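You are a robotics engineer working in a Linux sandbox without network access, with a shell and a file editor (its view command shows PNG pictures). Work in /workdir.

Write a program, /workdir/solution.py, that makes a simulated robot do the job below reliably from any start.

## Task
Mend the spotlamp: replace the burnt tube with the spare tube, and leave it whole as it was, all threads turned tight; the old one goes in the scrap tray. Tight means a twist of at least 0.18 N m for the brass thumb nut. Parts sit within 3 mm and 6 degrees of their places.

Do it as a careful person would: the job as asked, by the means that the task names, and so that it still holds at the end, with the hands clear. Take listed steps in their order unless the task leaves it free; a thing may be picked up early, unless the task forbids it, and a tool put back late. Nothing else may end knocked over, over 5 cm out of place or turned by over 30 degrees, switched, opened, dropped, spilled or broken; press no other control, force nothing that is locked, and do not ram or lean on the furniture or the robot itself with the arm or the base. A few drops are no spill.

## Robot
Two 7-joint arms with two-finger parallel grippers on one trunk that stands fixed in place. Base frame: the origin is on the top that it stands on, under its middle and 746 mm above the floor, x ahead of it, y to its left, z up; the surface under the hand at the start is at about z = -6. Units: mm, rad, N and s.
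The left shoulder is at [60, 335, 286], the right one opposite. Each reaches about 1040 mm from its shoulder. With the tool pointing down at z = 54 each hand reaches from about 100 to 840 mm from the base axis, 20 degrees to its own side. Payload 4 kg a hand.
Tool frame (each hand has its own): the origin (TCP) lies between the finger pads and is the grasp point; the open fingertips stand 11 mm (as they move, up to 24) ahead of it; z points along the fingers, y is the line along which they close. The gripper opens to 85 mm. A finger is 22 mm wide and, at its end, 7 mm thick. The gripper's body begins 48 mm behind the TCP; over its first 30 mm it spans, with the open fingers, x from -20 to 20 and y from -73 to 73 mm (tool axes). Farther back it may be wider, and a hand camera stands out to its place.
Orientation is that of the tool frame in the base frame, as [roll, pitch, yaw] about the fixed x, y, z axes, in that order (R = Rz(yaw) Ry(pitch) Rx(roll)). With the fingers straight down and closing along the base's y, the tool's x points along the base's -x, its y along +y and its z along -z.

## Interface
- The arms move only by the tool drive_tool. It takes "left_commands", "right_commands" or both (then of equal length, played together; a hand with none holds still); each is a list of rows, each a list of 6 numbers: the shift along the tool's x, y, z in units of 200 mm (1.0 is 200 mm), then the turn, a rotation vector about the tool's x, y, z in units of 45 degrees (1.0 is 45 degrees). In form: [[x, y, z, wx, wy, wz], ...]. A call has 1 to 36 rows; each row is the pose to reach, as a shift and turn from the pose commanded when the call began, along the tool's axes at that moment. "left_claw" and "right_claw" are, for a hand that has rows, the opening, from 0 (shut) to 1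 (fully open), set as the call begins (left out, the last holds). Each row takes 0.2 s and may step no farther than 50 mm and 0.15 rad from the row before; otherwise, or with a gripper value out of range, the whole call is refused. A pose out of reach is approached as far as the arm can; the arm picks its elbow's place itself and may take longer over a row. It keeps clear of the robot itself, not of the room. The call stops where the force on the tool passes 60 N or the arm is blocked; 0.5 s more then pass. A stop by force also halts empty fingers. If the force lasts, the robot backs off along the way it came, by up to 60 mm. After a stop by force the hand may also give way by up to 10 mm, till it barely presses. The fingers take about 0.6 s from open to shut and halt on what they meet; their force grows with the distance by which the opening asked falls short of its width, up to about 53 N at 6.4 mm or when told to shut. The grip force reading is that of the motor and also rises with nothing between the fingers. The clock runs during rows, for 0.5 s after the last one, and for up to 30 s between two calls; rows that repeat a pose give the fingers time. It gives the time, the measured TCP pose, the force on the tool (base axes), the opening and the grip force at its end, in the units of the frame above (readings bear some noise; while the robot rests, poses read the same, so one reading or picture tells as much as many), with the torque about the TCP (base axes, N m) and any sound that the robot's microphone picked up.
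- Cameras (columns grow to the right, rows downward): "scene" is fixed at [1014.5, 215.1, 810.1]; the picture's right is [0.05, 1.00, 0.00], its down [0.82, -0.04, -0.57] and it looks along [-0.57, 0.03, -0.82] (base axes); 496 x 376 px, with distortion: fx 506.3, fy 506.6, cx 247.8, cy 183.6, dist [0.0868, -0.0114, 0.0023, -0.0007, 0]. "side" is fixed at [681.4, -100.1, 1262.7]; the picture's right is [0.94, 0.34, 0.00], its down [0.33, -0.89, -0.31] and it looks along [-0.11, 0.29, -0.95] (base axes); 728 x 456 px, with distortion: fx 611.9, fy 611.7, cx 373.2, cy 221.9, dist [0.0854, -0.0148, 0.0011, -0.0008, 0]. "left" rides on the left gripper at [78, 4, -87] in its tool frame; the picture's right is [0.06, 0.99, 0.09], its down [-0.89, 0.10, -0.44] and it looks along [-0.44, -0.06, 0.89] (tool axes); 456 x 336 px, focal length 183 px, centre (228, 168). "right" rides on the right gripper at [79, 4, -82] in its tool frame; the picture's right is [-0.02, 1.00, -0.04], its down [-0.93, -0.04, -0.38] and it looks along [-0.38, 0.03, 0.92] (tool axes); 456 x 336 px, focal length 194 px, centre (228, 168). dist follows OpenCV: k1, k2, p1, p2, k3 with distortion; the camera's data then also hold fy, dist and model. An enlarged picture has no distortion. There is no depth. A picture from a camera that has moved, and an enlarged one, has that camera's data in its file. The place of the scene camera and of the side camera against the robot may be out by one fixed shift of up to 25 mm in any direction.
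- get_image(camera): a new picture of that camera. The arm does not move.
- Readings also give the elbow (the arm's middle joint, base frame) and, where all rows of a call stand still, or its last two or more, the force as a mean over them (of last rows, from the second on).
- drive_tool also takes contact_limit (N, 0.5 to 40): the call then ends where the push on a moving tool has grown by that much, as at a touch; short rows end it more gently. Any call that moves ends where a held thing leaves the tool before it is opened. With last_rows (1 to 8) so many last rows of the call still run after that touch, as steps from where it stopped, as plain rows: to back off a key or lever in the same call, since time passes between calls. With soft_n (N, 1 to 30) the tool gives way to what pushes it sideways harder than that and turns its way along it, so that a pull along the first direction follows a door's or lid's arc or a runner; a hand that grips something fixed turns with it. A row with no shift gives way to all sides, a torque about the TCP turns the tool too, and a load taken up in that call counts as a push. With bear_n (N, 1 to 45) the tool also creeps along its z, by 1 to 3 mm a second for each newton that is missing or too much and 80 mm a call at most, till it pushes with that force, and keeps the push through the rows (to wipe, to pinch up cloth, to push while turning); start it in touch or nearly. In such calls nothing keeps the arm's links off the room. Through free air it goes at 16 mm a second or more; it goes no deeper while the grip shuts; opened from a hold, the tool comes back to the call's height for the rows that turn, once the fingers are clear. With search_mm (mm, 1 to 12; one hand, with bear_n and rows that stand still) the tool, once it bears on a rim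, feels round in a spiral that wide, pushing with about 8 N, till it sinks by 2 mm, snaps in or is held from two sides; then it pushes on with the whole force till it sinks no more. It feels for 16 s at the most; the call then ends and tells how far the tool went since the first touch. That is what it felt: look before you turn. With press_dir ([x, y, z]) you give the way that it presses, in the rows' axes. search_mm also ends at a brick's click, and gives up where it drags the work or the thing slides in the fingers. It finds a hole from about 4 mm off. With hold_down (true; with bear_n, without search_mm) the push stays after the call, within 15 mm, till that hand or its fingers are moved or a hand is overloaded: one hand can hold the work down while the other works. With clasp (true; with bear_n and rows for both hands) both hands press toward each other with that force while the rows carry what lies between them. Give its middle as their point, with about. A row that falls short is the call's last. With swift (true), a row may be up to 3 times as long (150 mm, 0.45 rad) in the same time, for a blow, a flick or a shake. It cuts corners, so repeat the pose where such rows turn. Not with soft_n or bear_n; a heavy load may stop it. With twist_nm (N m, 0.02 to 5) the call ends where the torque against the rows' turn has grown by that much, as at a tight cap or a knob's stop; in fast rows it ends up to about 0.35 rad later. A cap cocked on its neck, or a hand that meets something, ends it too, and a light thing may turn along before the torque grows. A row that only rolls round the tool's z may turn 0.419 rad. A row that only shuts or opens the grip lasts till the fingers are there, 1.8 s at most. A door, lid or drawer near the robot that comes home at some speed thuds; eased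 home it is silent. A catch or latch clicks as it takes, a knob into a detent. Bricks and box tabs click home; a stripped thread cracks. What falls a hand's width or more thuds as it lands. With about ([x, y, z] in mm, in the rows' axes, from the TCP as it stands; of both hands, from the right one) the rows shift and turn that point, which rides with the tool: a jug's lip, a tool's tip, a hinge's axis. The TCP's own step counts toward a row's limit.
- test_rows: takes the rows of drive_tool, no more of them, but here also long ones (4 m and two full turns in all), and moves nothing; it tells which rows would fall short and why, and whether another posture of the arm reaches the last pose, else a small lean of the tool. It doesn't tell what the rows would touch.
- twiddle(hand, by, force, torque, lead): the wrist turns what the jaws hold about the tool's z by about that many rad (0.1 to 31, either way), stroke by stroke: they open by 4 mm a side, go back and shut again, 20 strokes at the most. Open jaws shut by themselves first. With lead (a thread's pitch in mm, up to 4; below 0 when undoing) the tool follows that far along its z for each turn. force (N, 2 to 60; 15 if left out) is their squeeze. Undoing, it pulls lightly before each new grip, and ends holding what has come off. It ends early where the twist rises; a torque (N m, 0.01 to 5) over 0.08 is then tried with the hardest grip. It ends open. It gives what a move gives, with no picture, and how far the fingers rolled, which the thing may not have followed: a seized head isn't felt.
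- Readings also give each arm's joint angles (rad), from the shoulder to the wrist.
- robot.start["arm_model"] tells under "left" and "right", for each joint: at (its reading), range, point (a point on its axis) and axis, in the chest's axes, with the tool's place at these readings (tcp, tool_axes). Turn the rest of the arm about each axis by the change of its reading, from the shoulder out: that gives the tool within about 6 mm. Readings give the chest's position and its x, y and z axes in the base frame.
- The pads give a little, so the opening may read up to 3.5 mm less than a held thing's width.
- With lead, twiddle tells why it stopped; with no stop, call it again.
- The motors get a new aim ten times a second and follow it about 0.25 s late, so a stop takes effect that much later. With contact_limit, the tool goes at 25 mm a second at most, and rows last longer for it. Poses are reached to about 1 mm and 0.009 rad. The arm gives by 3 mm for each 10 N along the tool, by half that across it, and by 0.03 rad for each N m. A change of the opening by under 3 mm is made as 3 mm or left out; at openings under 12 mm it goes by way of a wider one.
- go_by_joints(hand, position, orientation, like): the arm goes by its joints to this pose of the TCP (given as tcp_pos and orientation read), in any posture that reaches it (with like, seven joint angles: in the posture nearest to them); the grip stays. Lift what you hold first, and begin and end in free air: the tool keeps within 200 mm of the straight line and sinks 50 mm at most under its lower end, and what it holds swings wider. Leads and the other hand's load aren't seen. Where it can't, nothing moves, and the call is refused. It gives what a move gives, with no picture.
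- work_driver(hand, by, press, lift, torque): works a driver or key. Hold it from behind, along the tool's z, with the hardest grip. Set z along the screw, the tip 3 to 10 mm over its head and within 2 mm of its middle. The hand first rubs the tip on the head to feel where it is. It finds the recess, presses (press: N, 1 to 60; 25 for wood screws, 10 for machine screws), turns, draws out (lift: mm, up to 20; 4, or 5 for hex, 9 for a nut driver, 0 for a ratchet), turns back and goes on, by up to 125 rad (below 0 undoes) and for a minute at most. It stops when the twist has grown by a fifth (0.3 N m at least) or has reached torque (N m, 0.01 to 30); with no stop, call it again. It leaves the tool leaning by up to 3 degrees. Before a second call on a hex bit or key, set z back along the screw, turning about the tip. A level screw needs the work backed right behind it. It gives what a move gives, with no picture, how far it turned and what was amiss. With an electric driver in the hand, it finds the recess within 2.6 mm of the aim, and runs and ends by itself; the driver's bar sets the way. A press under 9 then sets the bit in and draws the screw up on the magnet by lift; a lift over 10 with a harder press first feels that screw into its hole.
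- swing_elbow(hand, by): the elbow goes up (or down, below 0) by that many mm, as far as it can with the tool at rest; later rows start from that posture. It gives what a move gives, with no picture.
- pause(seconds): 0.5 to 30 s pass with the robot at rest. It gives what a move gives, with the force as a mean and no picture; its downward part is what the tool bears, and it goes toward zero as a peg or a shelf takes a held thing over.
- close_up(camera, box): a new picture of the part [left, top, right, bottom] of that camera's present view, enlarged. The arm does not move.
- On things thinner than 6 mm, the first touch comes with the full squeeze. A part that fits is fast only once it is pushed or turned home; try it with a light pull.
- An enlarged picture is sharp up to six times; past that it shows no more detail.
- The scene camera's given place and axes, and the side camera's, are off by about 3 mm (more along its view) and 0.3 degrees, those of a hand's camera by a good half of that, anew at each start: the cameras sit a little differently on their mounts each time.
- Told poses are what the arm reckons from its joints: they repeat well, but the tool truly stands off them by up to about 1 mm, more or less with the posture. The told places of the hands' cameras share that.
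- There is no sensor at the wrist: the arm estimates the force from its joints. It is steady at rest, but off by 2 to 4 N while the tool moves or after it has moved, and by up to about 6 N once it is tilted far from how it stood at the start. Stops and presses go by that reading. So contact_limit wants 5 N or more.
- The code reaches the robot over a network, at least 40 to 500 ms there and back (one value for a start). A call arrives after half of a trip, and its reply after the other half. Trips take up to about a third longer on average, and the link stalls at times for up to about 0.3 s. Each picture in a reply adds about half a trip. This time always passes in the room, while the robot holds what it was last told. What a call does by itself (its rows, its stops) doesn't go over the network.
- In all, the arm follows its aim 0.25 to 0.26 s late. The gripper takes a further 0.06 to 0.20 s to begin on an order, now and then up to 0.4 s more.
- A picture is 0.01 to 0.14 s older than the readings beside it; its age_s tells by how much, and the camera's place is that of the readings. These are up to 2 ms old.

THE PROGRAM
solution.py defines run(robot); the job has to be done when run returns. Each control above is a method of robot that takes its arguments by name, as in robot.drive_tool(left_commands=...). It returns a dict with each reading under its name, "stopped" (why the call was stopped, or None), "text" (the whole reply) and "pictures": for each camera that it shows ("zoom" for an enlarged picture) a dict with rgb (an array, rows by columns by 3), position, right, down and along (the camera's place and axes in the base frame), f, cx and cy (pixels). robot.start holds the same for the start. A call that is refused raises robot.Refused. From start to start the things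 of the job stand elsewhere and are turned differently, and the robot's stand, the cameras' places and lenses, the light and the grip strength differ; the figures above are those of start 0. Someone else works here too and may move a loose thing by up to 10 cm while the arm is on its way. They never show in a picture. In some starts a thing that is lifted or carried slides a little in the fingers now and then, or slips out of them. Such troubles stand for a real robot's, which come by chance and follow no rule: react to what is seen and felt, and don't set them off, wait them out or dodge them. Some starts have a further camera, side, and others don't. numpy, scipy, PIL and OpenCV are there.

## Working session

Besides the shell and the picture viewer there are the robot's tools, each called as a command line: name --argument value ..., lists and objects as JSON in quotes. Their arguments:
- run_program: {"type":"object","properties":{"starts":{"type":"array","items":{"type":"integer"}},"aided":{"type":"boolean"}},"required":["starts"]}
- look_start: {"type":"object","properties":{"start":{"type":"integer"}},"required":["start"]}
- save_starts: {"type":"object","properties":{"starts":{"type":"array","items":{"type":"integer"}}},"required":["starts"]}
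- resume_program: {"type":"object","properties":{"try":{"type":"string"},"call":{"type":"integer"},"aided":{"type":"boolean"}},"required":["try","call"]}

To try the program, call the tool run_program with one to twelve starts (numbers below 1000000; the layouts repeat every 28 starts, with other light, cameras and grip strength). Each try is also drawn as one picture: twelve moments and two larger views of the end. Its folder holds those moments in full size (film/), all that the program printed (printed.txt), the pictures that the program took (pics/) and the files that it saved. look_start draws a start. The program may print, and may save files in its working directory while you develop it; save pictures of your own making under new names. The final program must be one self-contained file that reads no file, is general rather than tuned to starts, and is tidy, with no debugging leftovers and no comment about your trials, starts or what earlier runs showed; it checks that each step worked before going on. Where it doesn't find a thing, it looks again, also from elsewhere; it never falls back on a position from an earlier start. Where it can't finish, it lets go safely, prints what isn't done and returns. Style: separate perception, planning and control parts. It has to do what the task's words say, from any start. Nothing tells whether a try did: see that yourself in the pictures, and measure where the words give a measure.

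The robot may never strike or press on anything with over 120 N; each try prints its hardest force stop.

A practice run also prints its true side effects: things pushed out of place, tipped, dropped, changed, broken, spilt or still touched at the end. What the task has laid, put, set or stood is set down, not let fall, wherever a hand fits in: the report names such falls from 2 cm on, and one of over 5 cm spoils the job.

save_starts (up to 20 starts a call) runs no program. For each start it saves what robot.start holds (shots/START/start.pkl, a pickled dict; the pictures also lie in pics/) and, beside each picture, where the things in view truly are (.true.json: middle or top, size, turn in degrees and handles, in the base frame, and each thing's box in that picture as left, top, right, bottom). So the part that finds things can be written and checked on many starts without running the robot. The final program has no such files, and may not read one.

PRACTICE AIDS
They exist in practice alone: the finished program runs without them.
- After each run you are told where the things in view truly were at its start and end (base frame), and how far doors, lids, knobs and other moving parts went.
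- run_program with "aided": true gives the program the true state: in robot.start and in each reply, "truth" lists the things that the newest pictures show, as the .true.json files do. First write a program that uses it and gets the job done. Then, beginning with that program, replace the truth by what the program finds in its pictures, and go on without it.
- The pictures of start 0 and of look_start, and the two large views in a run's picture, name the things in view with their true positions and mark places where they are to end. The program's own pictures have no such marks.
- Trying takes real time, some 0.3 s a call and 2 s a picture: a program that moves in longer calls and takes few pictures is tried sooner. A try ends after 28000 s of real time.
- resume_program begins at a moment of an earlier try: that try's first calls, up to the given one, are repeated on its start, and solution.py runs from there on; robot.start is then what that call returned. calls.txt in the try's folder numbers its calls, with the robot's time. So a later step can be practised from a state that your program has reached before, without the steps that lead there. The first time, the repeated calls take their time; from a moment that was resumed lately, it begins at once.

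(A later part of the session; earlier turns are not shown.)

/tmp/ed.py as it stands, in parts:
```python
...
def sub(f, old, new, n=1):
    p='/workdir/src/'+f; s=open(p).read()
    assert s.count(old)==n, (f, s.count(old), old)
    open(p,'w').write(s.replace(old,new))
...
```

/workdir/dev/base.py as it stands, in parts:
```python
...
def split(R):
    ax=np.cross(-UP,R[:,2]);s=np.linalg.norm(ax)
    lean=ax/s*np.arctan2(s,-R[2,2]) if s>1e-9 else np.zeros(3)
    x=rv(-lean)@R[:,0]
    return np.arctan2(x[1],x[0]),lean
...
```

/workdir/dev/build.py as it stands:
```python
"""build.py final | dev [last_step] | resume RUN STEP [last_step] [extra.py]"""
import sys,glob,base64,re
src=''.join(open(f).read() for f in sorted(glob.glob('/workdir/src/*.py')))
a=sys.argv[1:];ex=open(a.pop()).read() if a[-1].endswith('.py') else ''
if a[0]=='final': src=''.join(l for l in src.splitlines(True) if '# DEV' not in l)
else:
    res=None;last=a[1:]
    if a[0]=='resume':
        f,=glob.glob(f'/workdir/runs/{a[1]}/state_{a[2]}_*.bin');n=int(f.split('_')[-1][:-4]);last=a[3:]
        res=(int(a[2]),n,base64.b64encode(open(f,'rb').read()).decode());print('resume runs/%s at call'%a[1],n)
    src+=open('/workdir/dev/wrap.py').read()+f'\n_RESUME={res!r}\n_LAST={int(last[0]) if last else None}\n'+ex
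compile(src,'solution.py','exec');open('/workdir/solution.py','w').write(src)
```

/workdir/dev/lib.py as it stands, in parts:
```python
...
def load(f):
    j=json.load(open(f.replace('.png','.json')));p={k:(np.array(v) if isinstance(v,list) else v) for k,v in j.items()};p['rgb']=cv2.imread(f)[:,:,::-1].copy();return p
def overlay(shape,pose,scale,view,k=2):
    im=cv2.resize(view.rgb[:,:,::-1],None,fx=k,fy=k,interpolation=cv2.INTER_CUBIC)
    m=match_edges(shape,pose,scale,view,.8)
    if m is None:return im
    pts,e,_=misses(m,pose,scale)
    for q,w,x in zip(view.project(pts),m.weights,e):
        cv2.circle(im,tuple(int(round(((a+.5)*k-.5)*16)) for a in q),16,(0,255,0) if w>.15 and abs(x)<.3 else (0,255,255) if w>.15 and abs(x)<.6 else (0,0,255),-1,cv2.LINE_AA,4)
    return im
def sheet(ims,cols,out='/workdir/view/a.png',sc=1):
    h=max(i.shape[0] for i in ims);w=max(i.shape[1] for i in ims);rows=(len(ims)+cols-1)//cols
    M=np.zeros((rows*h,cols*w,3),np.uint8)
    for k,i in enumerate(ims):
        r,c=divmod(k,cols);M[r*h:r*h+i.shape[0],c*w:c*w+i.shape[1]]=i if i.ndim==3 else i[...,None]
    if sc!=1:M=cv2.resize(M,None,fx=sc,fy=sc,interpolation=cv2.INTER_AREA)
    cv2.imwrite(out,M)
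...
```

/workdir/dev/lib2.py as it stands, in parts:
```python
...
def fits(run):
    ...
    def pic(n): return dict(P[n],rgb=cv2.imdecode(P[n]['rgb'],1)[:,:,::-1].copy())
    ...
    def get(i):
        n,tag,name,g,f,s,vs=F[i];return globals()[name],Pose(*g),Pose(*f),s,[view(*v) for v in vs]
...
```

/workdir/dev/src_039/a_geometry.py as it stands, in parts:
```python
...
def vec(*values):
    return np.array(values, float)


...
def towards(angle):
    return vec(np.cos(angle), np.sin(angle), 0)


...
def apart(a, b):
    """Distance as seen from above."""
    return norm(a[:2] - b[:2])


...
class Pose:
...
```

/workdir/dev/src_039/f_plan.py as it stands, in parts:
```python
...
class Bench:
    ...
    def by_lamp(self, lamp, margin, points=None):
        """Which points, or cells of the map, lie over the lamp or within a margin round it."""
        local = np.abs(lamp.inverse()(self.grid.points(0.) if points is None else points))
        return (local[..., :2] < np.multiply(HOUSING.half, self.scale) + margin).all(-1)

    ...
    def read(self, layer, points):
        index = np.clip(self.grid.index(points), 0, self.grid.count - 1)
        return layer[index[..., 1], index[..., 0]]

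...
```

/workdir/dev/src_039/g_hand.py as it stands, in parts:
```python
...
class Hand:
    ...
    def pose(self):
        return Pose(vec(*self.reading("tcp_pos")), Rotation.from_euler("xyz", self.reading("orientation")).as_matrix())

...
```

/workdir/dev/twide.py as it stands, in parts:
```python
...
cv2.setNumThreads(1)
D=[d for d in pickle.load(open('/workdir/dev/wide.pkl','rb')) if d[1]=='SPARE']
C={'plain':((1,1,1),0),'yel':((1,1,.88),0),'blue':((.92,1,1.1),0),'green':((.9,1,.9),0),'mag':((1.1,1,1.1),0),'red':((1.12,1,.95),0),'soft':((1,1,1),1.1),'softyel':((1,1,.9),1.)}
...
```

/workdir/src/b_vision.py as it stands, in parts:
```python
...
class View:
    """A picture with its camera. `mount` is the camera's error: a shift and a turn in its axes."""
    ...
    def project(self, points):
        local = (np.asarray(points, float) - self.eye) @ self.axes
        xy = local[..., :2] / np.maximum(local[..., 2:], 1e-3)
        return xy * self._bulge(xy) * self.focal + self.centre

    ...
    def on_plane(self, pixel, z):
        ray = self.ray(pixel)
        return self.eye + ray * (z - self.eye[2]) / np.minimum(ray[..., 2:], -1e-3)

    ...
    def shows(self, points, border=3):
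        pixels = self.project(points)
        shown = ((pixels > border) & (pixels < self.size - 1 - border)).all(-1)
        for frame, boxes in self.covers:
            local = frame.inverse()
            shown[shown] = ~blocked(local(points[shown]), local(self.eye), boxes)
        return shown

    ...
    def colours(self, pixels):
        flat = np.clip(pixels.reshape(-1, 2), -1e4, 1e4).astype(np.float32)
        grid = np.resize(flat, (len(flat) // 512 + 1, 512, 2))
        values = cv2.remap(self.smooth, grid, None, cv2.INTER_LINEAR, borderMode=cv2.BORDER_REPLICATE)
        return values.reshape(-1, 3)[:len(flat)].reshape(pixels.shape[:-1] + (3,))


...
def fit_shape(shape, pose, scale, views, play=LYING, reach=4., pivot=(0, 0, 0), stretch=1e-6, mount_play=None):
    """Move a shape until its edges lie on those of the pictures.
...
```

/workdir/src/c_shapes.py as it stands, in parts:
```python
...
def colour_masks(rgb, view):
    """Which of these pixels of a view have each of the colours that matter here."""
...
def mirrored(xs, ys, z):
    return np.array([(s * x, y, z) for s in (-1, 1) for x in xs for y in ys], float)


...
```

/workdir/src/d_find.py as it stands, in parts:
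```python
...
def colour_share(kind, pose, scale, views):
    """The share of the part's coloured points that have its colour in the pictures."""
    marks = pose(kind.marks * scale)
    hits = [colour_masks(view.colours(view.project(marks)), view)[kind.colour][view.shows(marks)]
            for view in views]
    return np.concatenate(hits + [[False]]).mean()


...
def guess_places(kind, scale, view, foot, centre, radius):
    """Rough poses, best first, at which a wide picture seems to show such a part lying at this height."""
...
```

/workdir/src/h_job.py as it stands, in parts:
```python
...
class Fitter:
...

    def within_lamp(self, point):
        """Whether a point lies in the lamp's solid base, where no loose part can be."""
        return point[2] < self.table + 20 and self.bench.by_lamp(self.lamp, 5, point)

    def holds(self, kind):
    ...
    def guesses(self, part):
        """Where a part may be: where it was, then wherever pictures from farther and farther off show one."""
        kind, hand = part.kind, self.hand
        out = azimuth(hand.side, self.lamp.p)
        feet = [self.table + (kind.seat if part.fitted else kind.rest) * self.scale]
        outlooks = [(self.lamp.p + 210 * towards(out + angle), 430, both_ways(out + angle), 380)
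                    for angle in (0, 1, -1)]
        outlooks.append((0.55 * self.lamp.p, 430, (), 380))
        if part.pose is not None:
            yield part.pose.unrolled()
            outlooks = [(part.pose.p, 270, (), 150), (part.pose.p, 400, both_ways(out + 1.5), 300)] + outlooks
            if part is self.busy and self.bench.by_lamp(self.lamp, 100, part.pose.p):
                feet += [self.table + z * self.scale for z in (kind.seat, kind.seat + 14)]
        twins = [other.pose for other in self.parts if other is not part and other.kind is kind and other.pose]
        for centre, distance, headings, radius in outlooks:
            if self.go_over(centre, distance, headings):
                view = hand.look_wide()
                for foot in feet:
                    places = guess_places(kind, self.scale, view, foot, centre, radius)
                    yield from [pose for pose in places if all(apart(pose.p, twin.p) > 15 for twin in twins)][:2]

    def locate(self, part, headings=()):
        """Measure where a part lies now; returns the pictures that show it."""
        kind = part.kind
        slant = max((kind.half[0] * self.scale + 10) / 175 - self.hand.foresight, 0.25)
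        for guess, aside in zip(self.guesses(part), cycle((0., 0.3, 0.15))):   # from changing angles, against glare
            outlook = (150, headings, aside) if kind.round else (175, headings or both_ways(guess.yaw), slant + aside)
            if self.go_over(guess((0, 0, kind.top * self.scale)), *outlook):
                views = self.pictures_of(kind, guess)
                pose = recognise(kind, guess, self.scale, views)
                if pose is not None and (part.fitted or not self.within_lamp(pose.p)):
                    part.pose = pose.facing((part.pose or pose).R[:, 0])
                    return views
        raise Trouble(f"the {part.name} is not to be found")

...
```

```bash
cd /workdir && cat > dev/tblue.py <<'E'
exec(open('/workdir/dev/lib2.py').read())
import os
out=[]
for d in sorted(glob.glob('/workdir/runs/0[34]*_start*/fits.pkl')):
    run=d.split('/')[-2]
    if int(run[:3])<33: continue
    try: F,P,get,view=fits(run)
    except Exception as e: print(run,'x',e); continue
    row=[]
    for i,f in enumerate(F):
        if f[2]=='SPARE' and f[1]=='recognise':
            try: kind,g,p,s,V=get(i)
            except Exception as e: continue
            ft=fit_shape(kind.shape,p,s,V,kind.play,1.)
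            def old(v):
                m=p(kind.marks*s);rgb=v.colours(v.project(m));hsv=cv2.cvtColor(np.asarray(rgb,np.float32).reshape(-1,1,3),cv2.COLOR_RGB2HSV)[:,0]
                return ((hsv[:,0]>208)&(hsv[:,0]<256)&(hsv[:,1]>.3)&(hsv[:,2]>25))[v.shows(m)]
            row.append('%.2f:%.2f/%.2f'%(ft.support,np.concatenate([old(v) for v in V]+[[False]]).mean(),colour_share(kind,p,s,V)))
    print(run,*row,flush=True)
E
OMP_NUM_THREADS=1 timeout 550 python3 dev/tblue.py
```

```text
033_start58 0.98:0.95/0.95 0.97:0.95/0.95 0.95:0.95/0.95 0.93:0.95/0.95 0.95:0.95/0.95
033_start60 0.98:0.95/0.95 0.98:0.95/0.95 0.93:0.95/0.95 0.94:0.95/0.95 0.95:0.95/0.95
033_start61 0.99:0.95/0.95 0.99:0.95/0.95 0.99:0.95/0.95 0.95:0.92/0.92 0.98:0.95/0.95
033_start63 0.97:0.95/0.95 0.95:0.95/0.95 0.95:0.95/0.95 0.98:0.95/0.95 0.99:0.95/0.95
033_start64 0.94:0.95/0.95 0.94:0.95/0.95 0.98:0.95/0.95 0.98:0.95/0.95 0.97:0.79/0.95
033_start67 0.98:0.95/0.95 0.98:0.95/0.95 0.97:0.95/0.95 0.97:0.95/0.95 0.93:0.79/0.95
033_start68 0.98:0.95/0.95 1.00:0.89/0.95 0.98:0.95/0.95 0.91:0.95/0.95 0.97:0.95/0.95
033_start69 0.96:0.95/0.95
033_start70 0.98:0.95/0.95
033_start71 0.96:0.95/0.95 0.95:0.95/0.95 0.97:0.95/0.95 0.99:0.95/0.95 0.97:0.95/0.95
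033_start72 0.69:0.47/0.47 0.98:0.79/0.95 0.96:0.95/0.95 0.93:0.95/0.95 0.99:0.95/0.95
033_start73 1.00:0.95/0.95 0.99:0.95/0.95 0.96:0.95/0.95 0.93:0.95/0.95 0.98:0.95/0.95
034_start61
035_start22
036_start22 1.00:0.95/0.95 0.98:0.95/0.95 0.00:0.00/0.00 0.00:0.00/0.00 0.95:0.95/0.95 0.95:0.95/0.95 0.97:0.95/0.95 0.98:0.95/0.95
036_start3 0.95:0.95/0.95 0.95:0.95/0.95 0.94:0.95/0.95 0.94:0.95/0.95 0.95:0.95/0.95
036_start60 0.83:0.47/0.47 0.97:0.95/0.95 0.93:0.95/0.95 0.94:0.95/0.95 0.96:0.95/0.95
036_start61 0.99:0.95/0.95 0.98:0.95/0.95 0.99:0.95/0.95 0.93:0.92/0.92 1.00:0.95/0.95
036_start69 0.95:0.95/0.95 0.95:0.95/0.95 0.97:0.95/0.95 0.98:0.95/0.95 1.00:0.95/0.95
036_start70 0.99:0.95/0.95 1.00:0.95/0.95 1.00:0.95/0.95 0.93:0.95/0.95 0.97:0.95/0.95
036_start71 0.96:0.95/0.95 0.95:0.95/0.95 0.97:0.95/0.95 0.98:0.95/0.95 0.97:0.95/0.95
036_start73 1.00:0.95/0.95 0.99:0.95/0.95 0.96:0.95/0.95 0.89:0.95/0.95 0.97:0.95/0.95
036_start74 0.93:0.32/0.47
036_start77 0.99:0.95/0.95
036_start79 0.67:0.47/0.47 0.96:0.95/0.95 0.92:0.95/0.95 0.95:0.95/0.95 0.94:0.95/0.95 0.95:0.95/0.95
036_start81 0.96:0.95/0.95 0.97:0.95/0.95 0.95:0.95/0.95 0.97:0.95/0.95 0.96:0.95/0.95
037_start22 0.97:0.95/0.95 0.98:0.95/0.95 0.95:0.95/0.95 0.97:0.95/0.95 0.99:0.95/0.95
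037_start3 0.96:0.95/0.95 0.96:0.95/0.95 0.94:0.95/0.95 0.95:0.95/0.95 0.89:0.95/0.95
037_start57 0.95:0.95/0.95 0.96:0.95/0.95 0.98:0.95/0.95 0.93:0.95/0.95 0.97:0.95/0.95
037_start69 0.95:0.95/0.95 0.95:0.95/0.95 0.98:0.95/0.95 0.98:0.95/0.95 0.98:0.95/0.95
037_start70 0.99:0.95/0.95 1.00:0.95/0.95 1.00:0.95/0.95 0.95:0.95/0.95 0.97:0.95/0.95
037_start74 0.56:0.32/0.47 0.95:0.95/0.95 0.96:0.79/0.95 0.92:0.95/0.95 0.94:0.95/0.95 0.99:0.95/0.95
037_start75 0.74:0.47/0.47 0.97:0.95/0.95 0.96:0.95/0.95 0.98:0.95/0.95 0.98:0.95/0.95
037_start76 1.00:0.95/0.95 0.99:0.95/0.95 0.97:0.95/0.95 0.92:0.95/0.95 0.97:0.95/0.95
037_start77 1.00:0.95/0.95 1.00:0.95/0.95 0.90:0.95/0.95 0.92:0.94/0.94 0.96:0.95/0.95
037_start80 0.86:0.47/0.47 0.99:0.95/0.95 0.97:0.95/0.95 0.95:0.95/0.95 0.98:0.95/0.95
037_start82 0.99:0.63/0.95 0.98:0.63/0.95 0.98:0.95/0.95 0.98:0.79/0.95 0.99:0.95/0.95
037_start83 0.96:0.79/0.95 0.99:0.95/0.95 0.04:0.00/0.00 0.04:0.00/0.00 0.96:0.95/0.95 0.92:0.95/0.95 0.98:0.95/0.95 1.00:0.95/0.95
038_start57 0.98:0.95/0.95 0.97:0.95/0.95 0.97:0.95/0.95 0.97:0.95/0.95 0.95:0.95/0.95 0.97:0.95/0.95 0.93:0.95/0.95 0.95:0.95/0.95
038_start61 0.99:0.95/0.95 0.99:0.95/0.95 0.98:0.95/0.95 0.98:0.94/0.94 0.99:0.95/0.95
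038_start75 0.64:0.00/0.00 0.56:0.47/0.00 0.99:0.95/0.95 0.99:0.95/0.95 0.97:0.95/0.95 0.99:0.95/0.95 0.99:0.95/0.95 0.97:0.95/0.95 0.99:0.95/0.95 0.99:0.95/0.95
038_start76 0.99:0.95/0.95 0.99:0.95/0.95 0.98:0.95/0.95 0.95:0.95/0.95 0.98:0.95/0.95
038_start79 0.67:0.47/0.47 0.93:0.95/0.95 0.93:0.95/0.95 0.95:0.95/0.95 0.95:0.95/0.95 0.94:0.95/0.95
038_start80 1.00:0.95/0.95 1.00:0.95/0.95 0.97:0.95/0.95 1.00:0.95/0.95 1.00:0.95/0.95 0.97:0.95/0.95 0.97:0.95/0.95 0.95:0.95/0.95
038_start82 0.99:0.68/0.95 0.99:0.63/0.95 0.97:0.95/0.95 0.72:0.00/0.00 1.00:0.95/0.95 0.98:0.63/0.95 0.98:0.95/0.95 0.96:0.79/0.95 0.98:0.95/0.95
038_start83 0.94:0.79/0.95 0.99:0.95/0.95 0.93:0.79/0.95 0.24:0.00/0.00 0.95:0.95/0.95 0.97:0.79/0.95 0.96:0.79/0.95 0.97:0.79/0.95 0.96:0.79/0.95 0.97:0.79/0.95 0.98:0.95/0.95
040_start104
040_start105 0.99:0.95/0.95
```

```bash
cd /workdir && ls runs/039_start103 runs/039_start103/film | head -40; ls runs/039_start103/pics | wc -l
```

```text
runs/039_start103:
calls.txt
film
film.png
pics
printed.txt
solution.py

runs/039_start103/film:
00_0s.png
01_24s.png
02_61s.png
03_90s.png
04_119s.png
05_285s.png
06_445s.png
07_699s.png
08_867s.png
09_1101s.png
10_1653s.png
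11_1744s.png
382
```

```bash
cd /workdir && cat > dev/twide2.py <<'E'
exec(open('/workdir/dev/lib2.py').read())
from multiprocessing import Pool
cv2.setNumThreads(1)
D=[d for d in pickle.load(open('/workdir/dev/wide.pkl','rb')) if d[1]=='SPARE']
C={'plain':((1,1,1),0),'yel':((1,1,.88),0),'blue':((.92,1,1.1),0),'green':((.9,1,.9),0),'mag':((1.1,1,1.1),0),'red':((1.12,1,.95),0),'soft':((1,1,1),1.1),'softyel':((1,1,.9),1.)}
def one(a):
    (s,k,p,scale,table,pic,mount,tool,w,light),c=a;g,b=C[c];kind=globals()[k]
    rgb=np.clip(pic['rgb']*vec(*g),0,255).astype(np.uint8)
    if b: rgb=cv2.GaussianBlur(rgb,(0,0),b)
    v=View(dict(pic,rgb=rgb),mount,Pose(*tool),w,light)
    centre=v.on_plane(v.centre,table)
    G=guess_places(kind,scale,v,table+kind.rest*scale,centre,380)
    out=[]
    for i,q in enumerate(G[:3]):
        f=fit_shape(kind.shape,q,scale,[v],kind.play,1.)
        mid=q(mirrored((0,10,20,30,38),(-3,0,3),6.6)*scale)
        body=colour_masks(v.colours(v.project(mid)),v)['blue'].mean()
        x,y=v.project(q.p).astype(int)
        im=overlay(kind.shape,q,scale,v,1);im=cv2.getRectSubPix(im,(200,200),(float(x),float(y)))
        out.append((s,i,apart(q.p,p[0])<20,f.support,colour_share(kind,q,scale,[v]),body,im))
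    miss=None
    if apart(centre,p[0])<330 and not any(o[2] for o in out):
        x,y=v.project(p[0]);miss=cv2.getRectSubPix(v.rgb[:,:,::-1].copy(),(200,200),(float(x),float(y)))
    return out,miss
with Pool() as pool:
  for c in sys.argv[1:]:
    R=pool.map(one,[(d,c) for d in D])
    A=[o for r,_ in R for o in r]
    for t in (True,False):
        X=np.array([o[3:6] for o in A if o[2]==t]);print(c,t,len(X));print(np.percentile(X,(0,2,10,25,50,75,90,98,100),axis=0).T)
    ims=[m for _,m in R if m is not None]
    for o in [o for o in A if not o[2] and o[1]<2][::2]:
        cv2.putText(o[6],'%s %d %.2f %.2f %.2f'%(o[0],o[1],*o[3:6]),(2,12),0,.42,(0,0,255));ims.append(o[6])
    sheet(ims[:35],7)
E
OMP_NUM_THREADS=1 timeout 550 python3 dev/twide2.py softyel plain
```

```text
softyel True 68
[[0.58 0.62 0.65 0.69 0.8  0.85 0.89 0.91 0.93]
 [0.95 0.95 0.95 0.95 0.95 0.95 0.95 0.95 0.95]
 [0.   0.   0.   0.   0.   0.   0.   0.   0.  ]]
softyel False 90
[[0.28 0.31 0.37 0.47 0.53 0.6  0.63 0.73 0.74]
 [0.27 0.29 0.4  0.47 0.58 0.84 0.95 0.95 0.95]
 [0.   0.   0.07 0.13 0.33 0.59 0.77 1.   1.  ]]
plain True 68
[[0.62 0.67 0.7  0.79 0.89 0.92 0.94 0.96 0.96]
 [0.95 0.95 0.95 0.95 0.95 0.95 0.95 0.95 0.95]
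 [0.   0.   0.   0.   0.   0.   0.   0.   0.  ]]
plain False 121
[[0.28 0.34 0.4  0.52 0.6  0.65 0.69 0.74 0.77]
 [0.21 0.21 0.32 0.47 0.58 0.79 0.95 0.95 0.95]
 [0.   0.   0.1  0.23 0.43 0.63 0.8  0.97 1.  ]]
```

View /workdir/view/a.png

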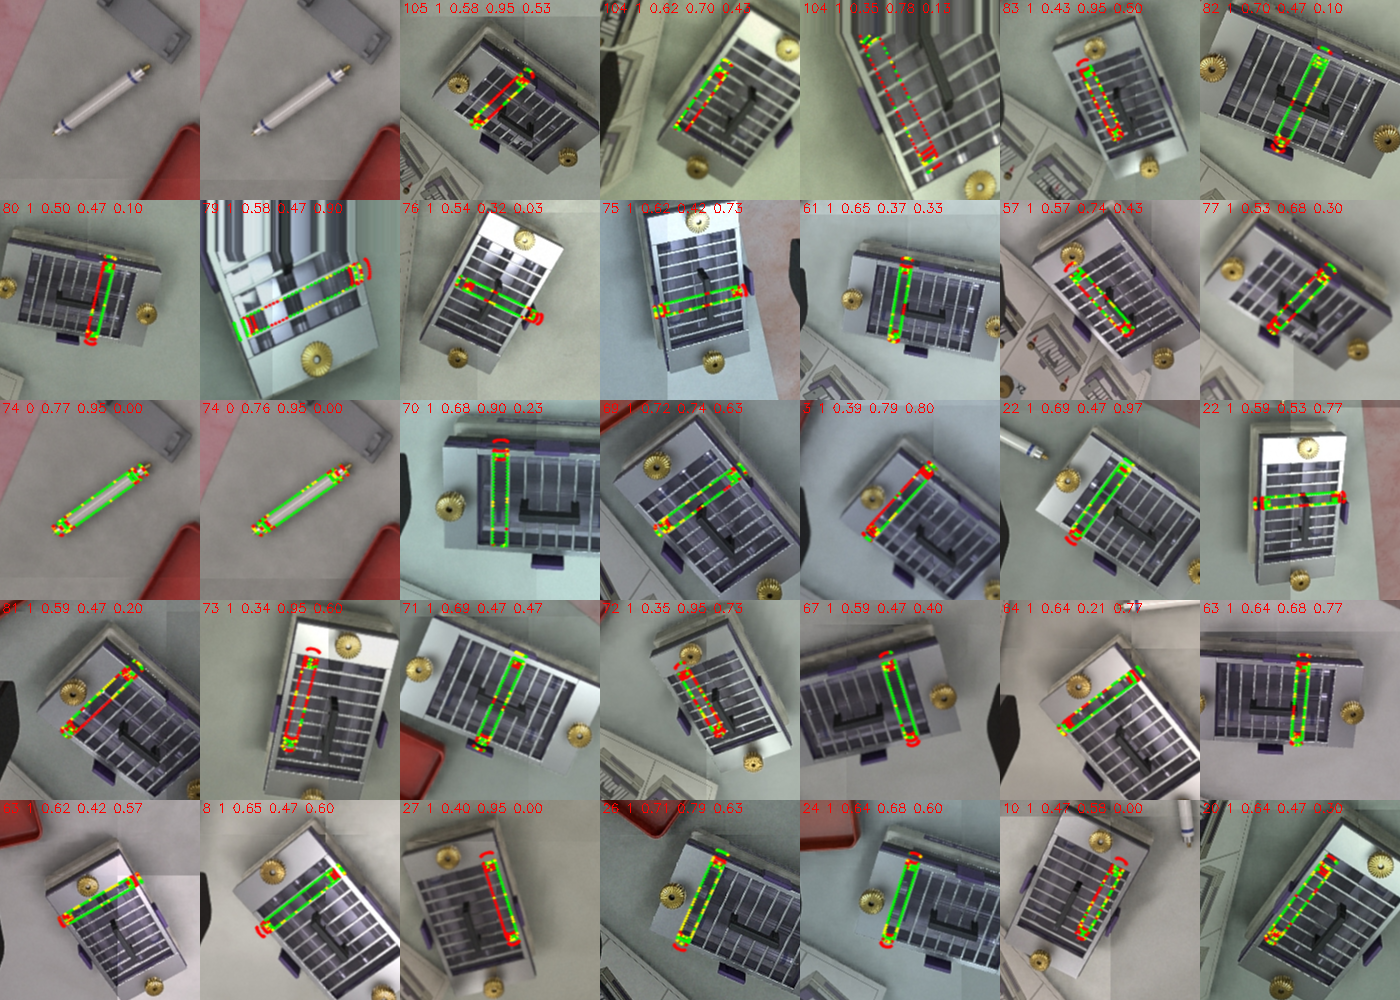

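```bash
cd /workdir && cat dev/ed.py && python3 - <<'E'
exec(open('/workdir/dev/ed.py').read())
sub('h_job.py','''        outlooks.append((0.55 * self.lamp.p, 430, (), 380))
''','''        outlooks.append((0.55 * self.lamp.p, 430, (), 380))
        outlooks += [(self.lamp.p + 230 * towards(out + angle), 310, (), 250) for angle in (-1.5, -0.5, 0.5, 1.5)]
''')
sub('h_job.py','''        twins = [other.pose for other in self.parts if other is not part and other.kind is kind and other.pose]
        for centre''','''        for centre''')
sub('h_job.py','''                    yield from [pose for pose in places if all(apart(pose.p, twin.p) > 15 for twin in twins)][:2]
''','''                    yield from [pose for pose in places if self.may_lie(part, pose.p)][:2]
''')
sub('h_job.py','''                if pose is not None and (part.fitted or not self.within_lamp(pose.p)):
''','''                if pose is not None and self.may_lie(part, pose.p):
''')
sub('h_job.py','''    def within_lamp(self, point):
        """Whether a point lies in the lamp's solid base, where no loose part can be."""
        return point[2] < self.table + 20 and self.bench.by_lamp(self.lamp, 5, point)
''','''    def may_lie(self, part, point):
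        """Whether a part can be at a point: a loose one is neither in the lamp's solid base nor where its twin is."""
        twins = [other.pose for other in self.parts if other is not part and other.kind is part.kind and other.pose]
        in_base = point[2] < self.table + 20 and self.bench.by_lamp(self.lamp, 5, point)
        return part.fitted or not in_base and all(apart(point, twin.p) > 15 for twin in twins)
''')
E
grep -n "within_lamp\|may_lie" src/*.py
```

```text
import re
def sub(f, old, new, n=1):
    p='/workdir/src/'+f; s=open(p).read()
    assert s.count(old)==n, (f, s.count(old), old)
    open(p,'w').write(s.replace(old,new))
def between(f, a, b, new):
    p='/workdir/src/'+f; s=open(p).read()
    assert s.count(a)==1, (f,a,s.count(a))
    i=s.index(a); j=s.index(b,i+1)
    open(p,'w').write(s[:i]+new+s[j:])
src/h_job.py:124:    def may_lie(self, part, point):
src/h_job.py:197:                    yield from [pose for pose in places if self.may_lie(part, pose.p)][:2]
src/h_job.py:208:                if pose is not None and self.may_lie(part, pose.p):
```

```bash
cd /workdir && cat runs/039_start105/printed.txt; tail -5 runs/039_start105/calls.txt; ls runs/039_start105/film; python3 - <<'E'
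exec(open('/workdir/dev/lib2.py').read())
fs=sorted(glob.glob('/workdir/runs/039_start105/pics/*.png'))
print(len(fs))
def wide(n):
    P=[load(f) for k in range(n,n+4) for f in fs if f.split('/')[-1].startswith('%03d_'%k)]
    return View(dict(P[0],rgb=np.vstack([np.hstack([P[0]['rgb'],P[1]['rgb']]),np.hstack([P[2]['rgb'],P[3]['rgb']])])))
sheet([wide(n).rgb[:,:,::-1] for n in (170,182)],2,sc=.85)
E
```

```text
Setback: stopped in row 9 (left hand): the held thing left the tool; the commanded pose is now the measured one.
Setback: the safety grille is not to be found.
Setback: the safety grille is not to be found.
Setback: the safety grille is not to be found.
Setback: the safety grille is not to be found.
Not done: take off the safety grille; take off the filter screen; take off the tube retainer; put the burnt tube in the scrap tray; fit the spare tube; put back the tube retainer; put back the filter screen; put back the safety grille; screw the far thumb nut tight; screw the near thumb nut tight; leave the lamp where it stood.
389 1118.8 s drive_tool
390 1118.9 s close_up
391 1119.0 s close_up
392 1121.9 s drive_tool
393 1123.9 s drive_tool
00_0s.png
01_17s.png
02_38s.png
03_65s.png
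04_94s.png
05_116s.png
06_329s.png
07_490s.png
08_688s.png
09_853s.png
10_1000s.png
11_1124s.png
238
```

View /workdir/view/a.png

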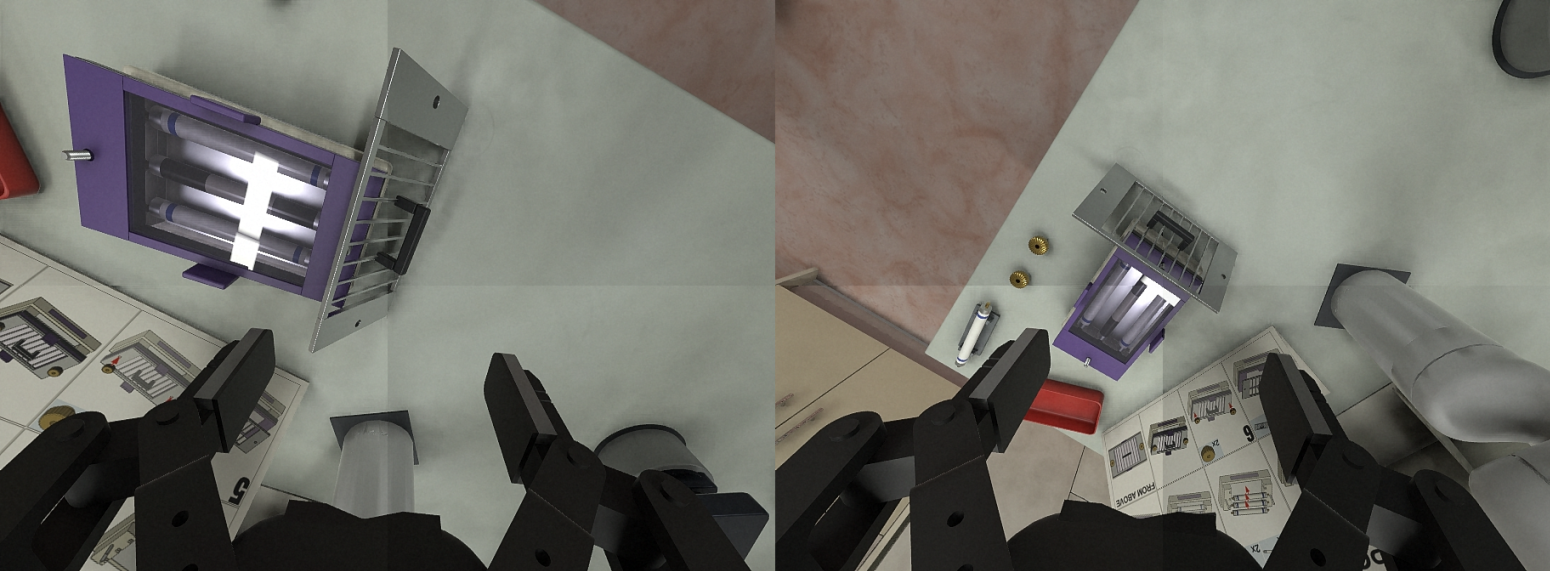

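```bash
cd /workdir && python3 dev/build.py final && awk 'length>120' solution.py; grep -c "trace\|DEV" solution.py; python3 -c "import solution" && rm -rf dev/src_041 && cp -r src dev/src_041 && wc -l solution.py
```

```text
0
2002 solution.py
```

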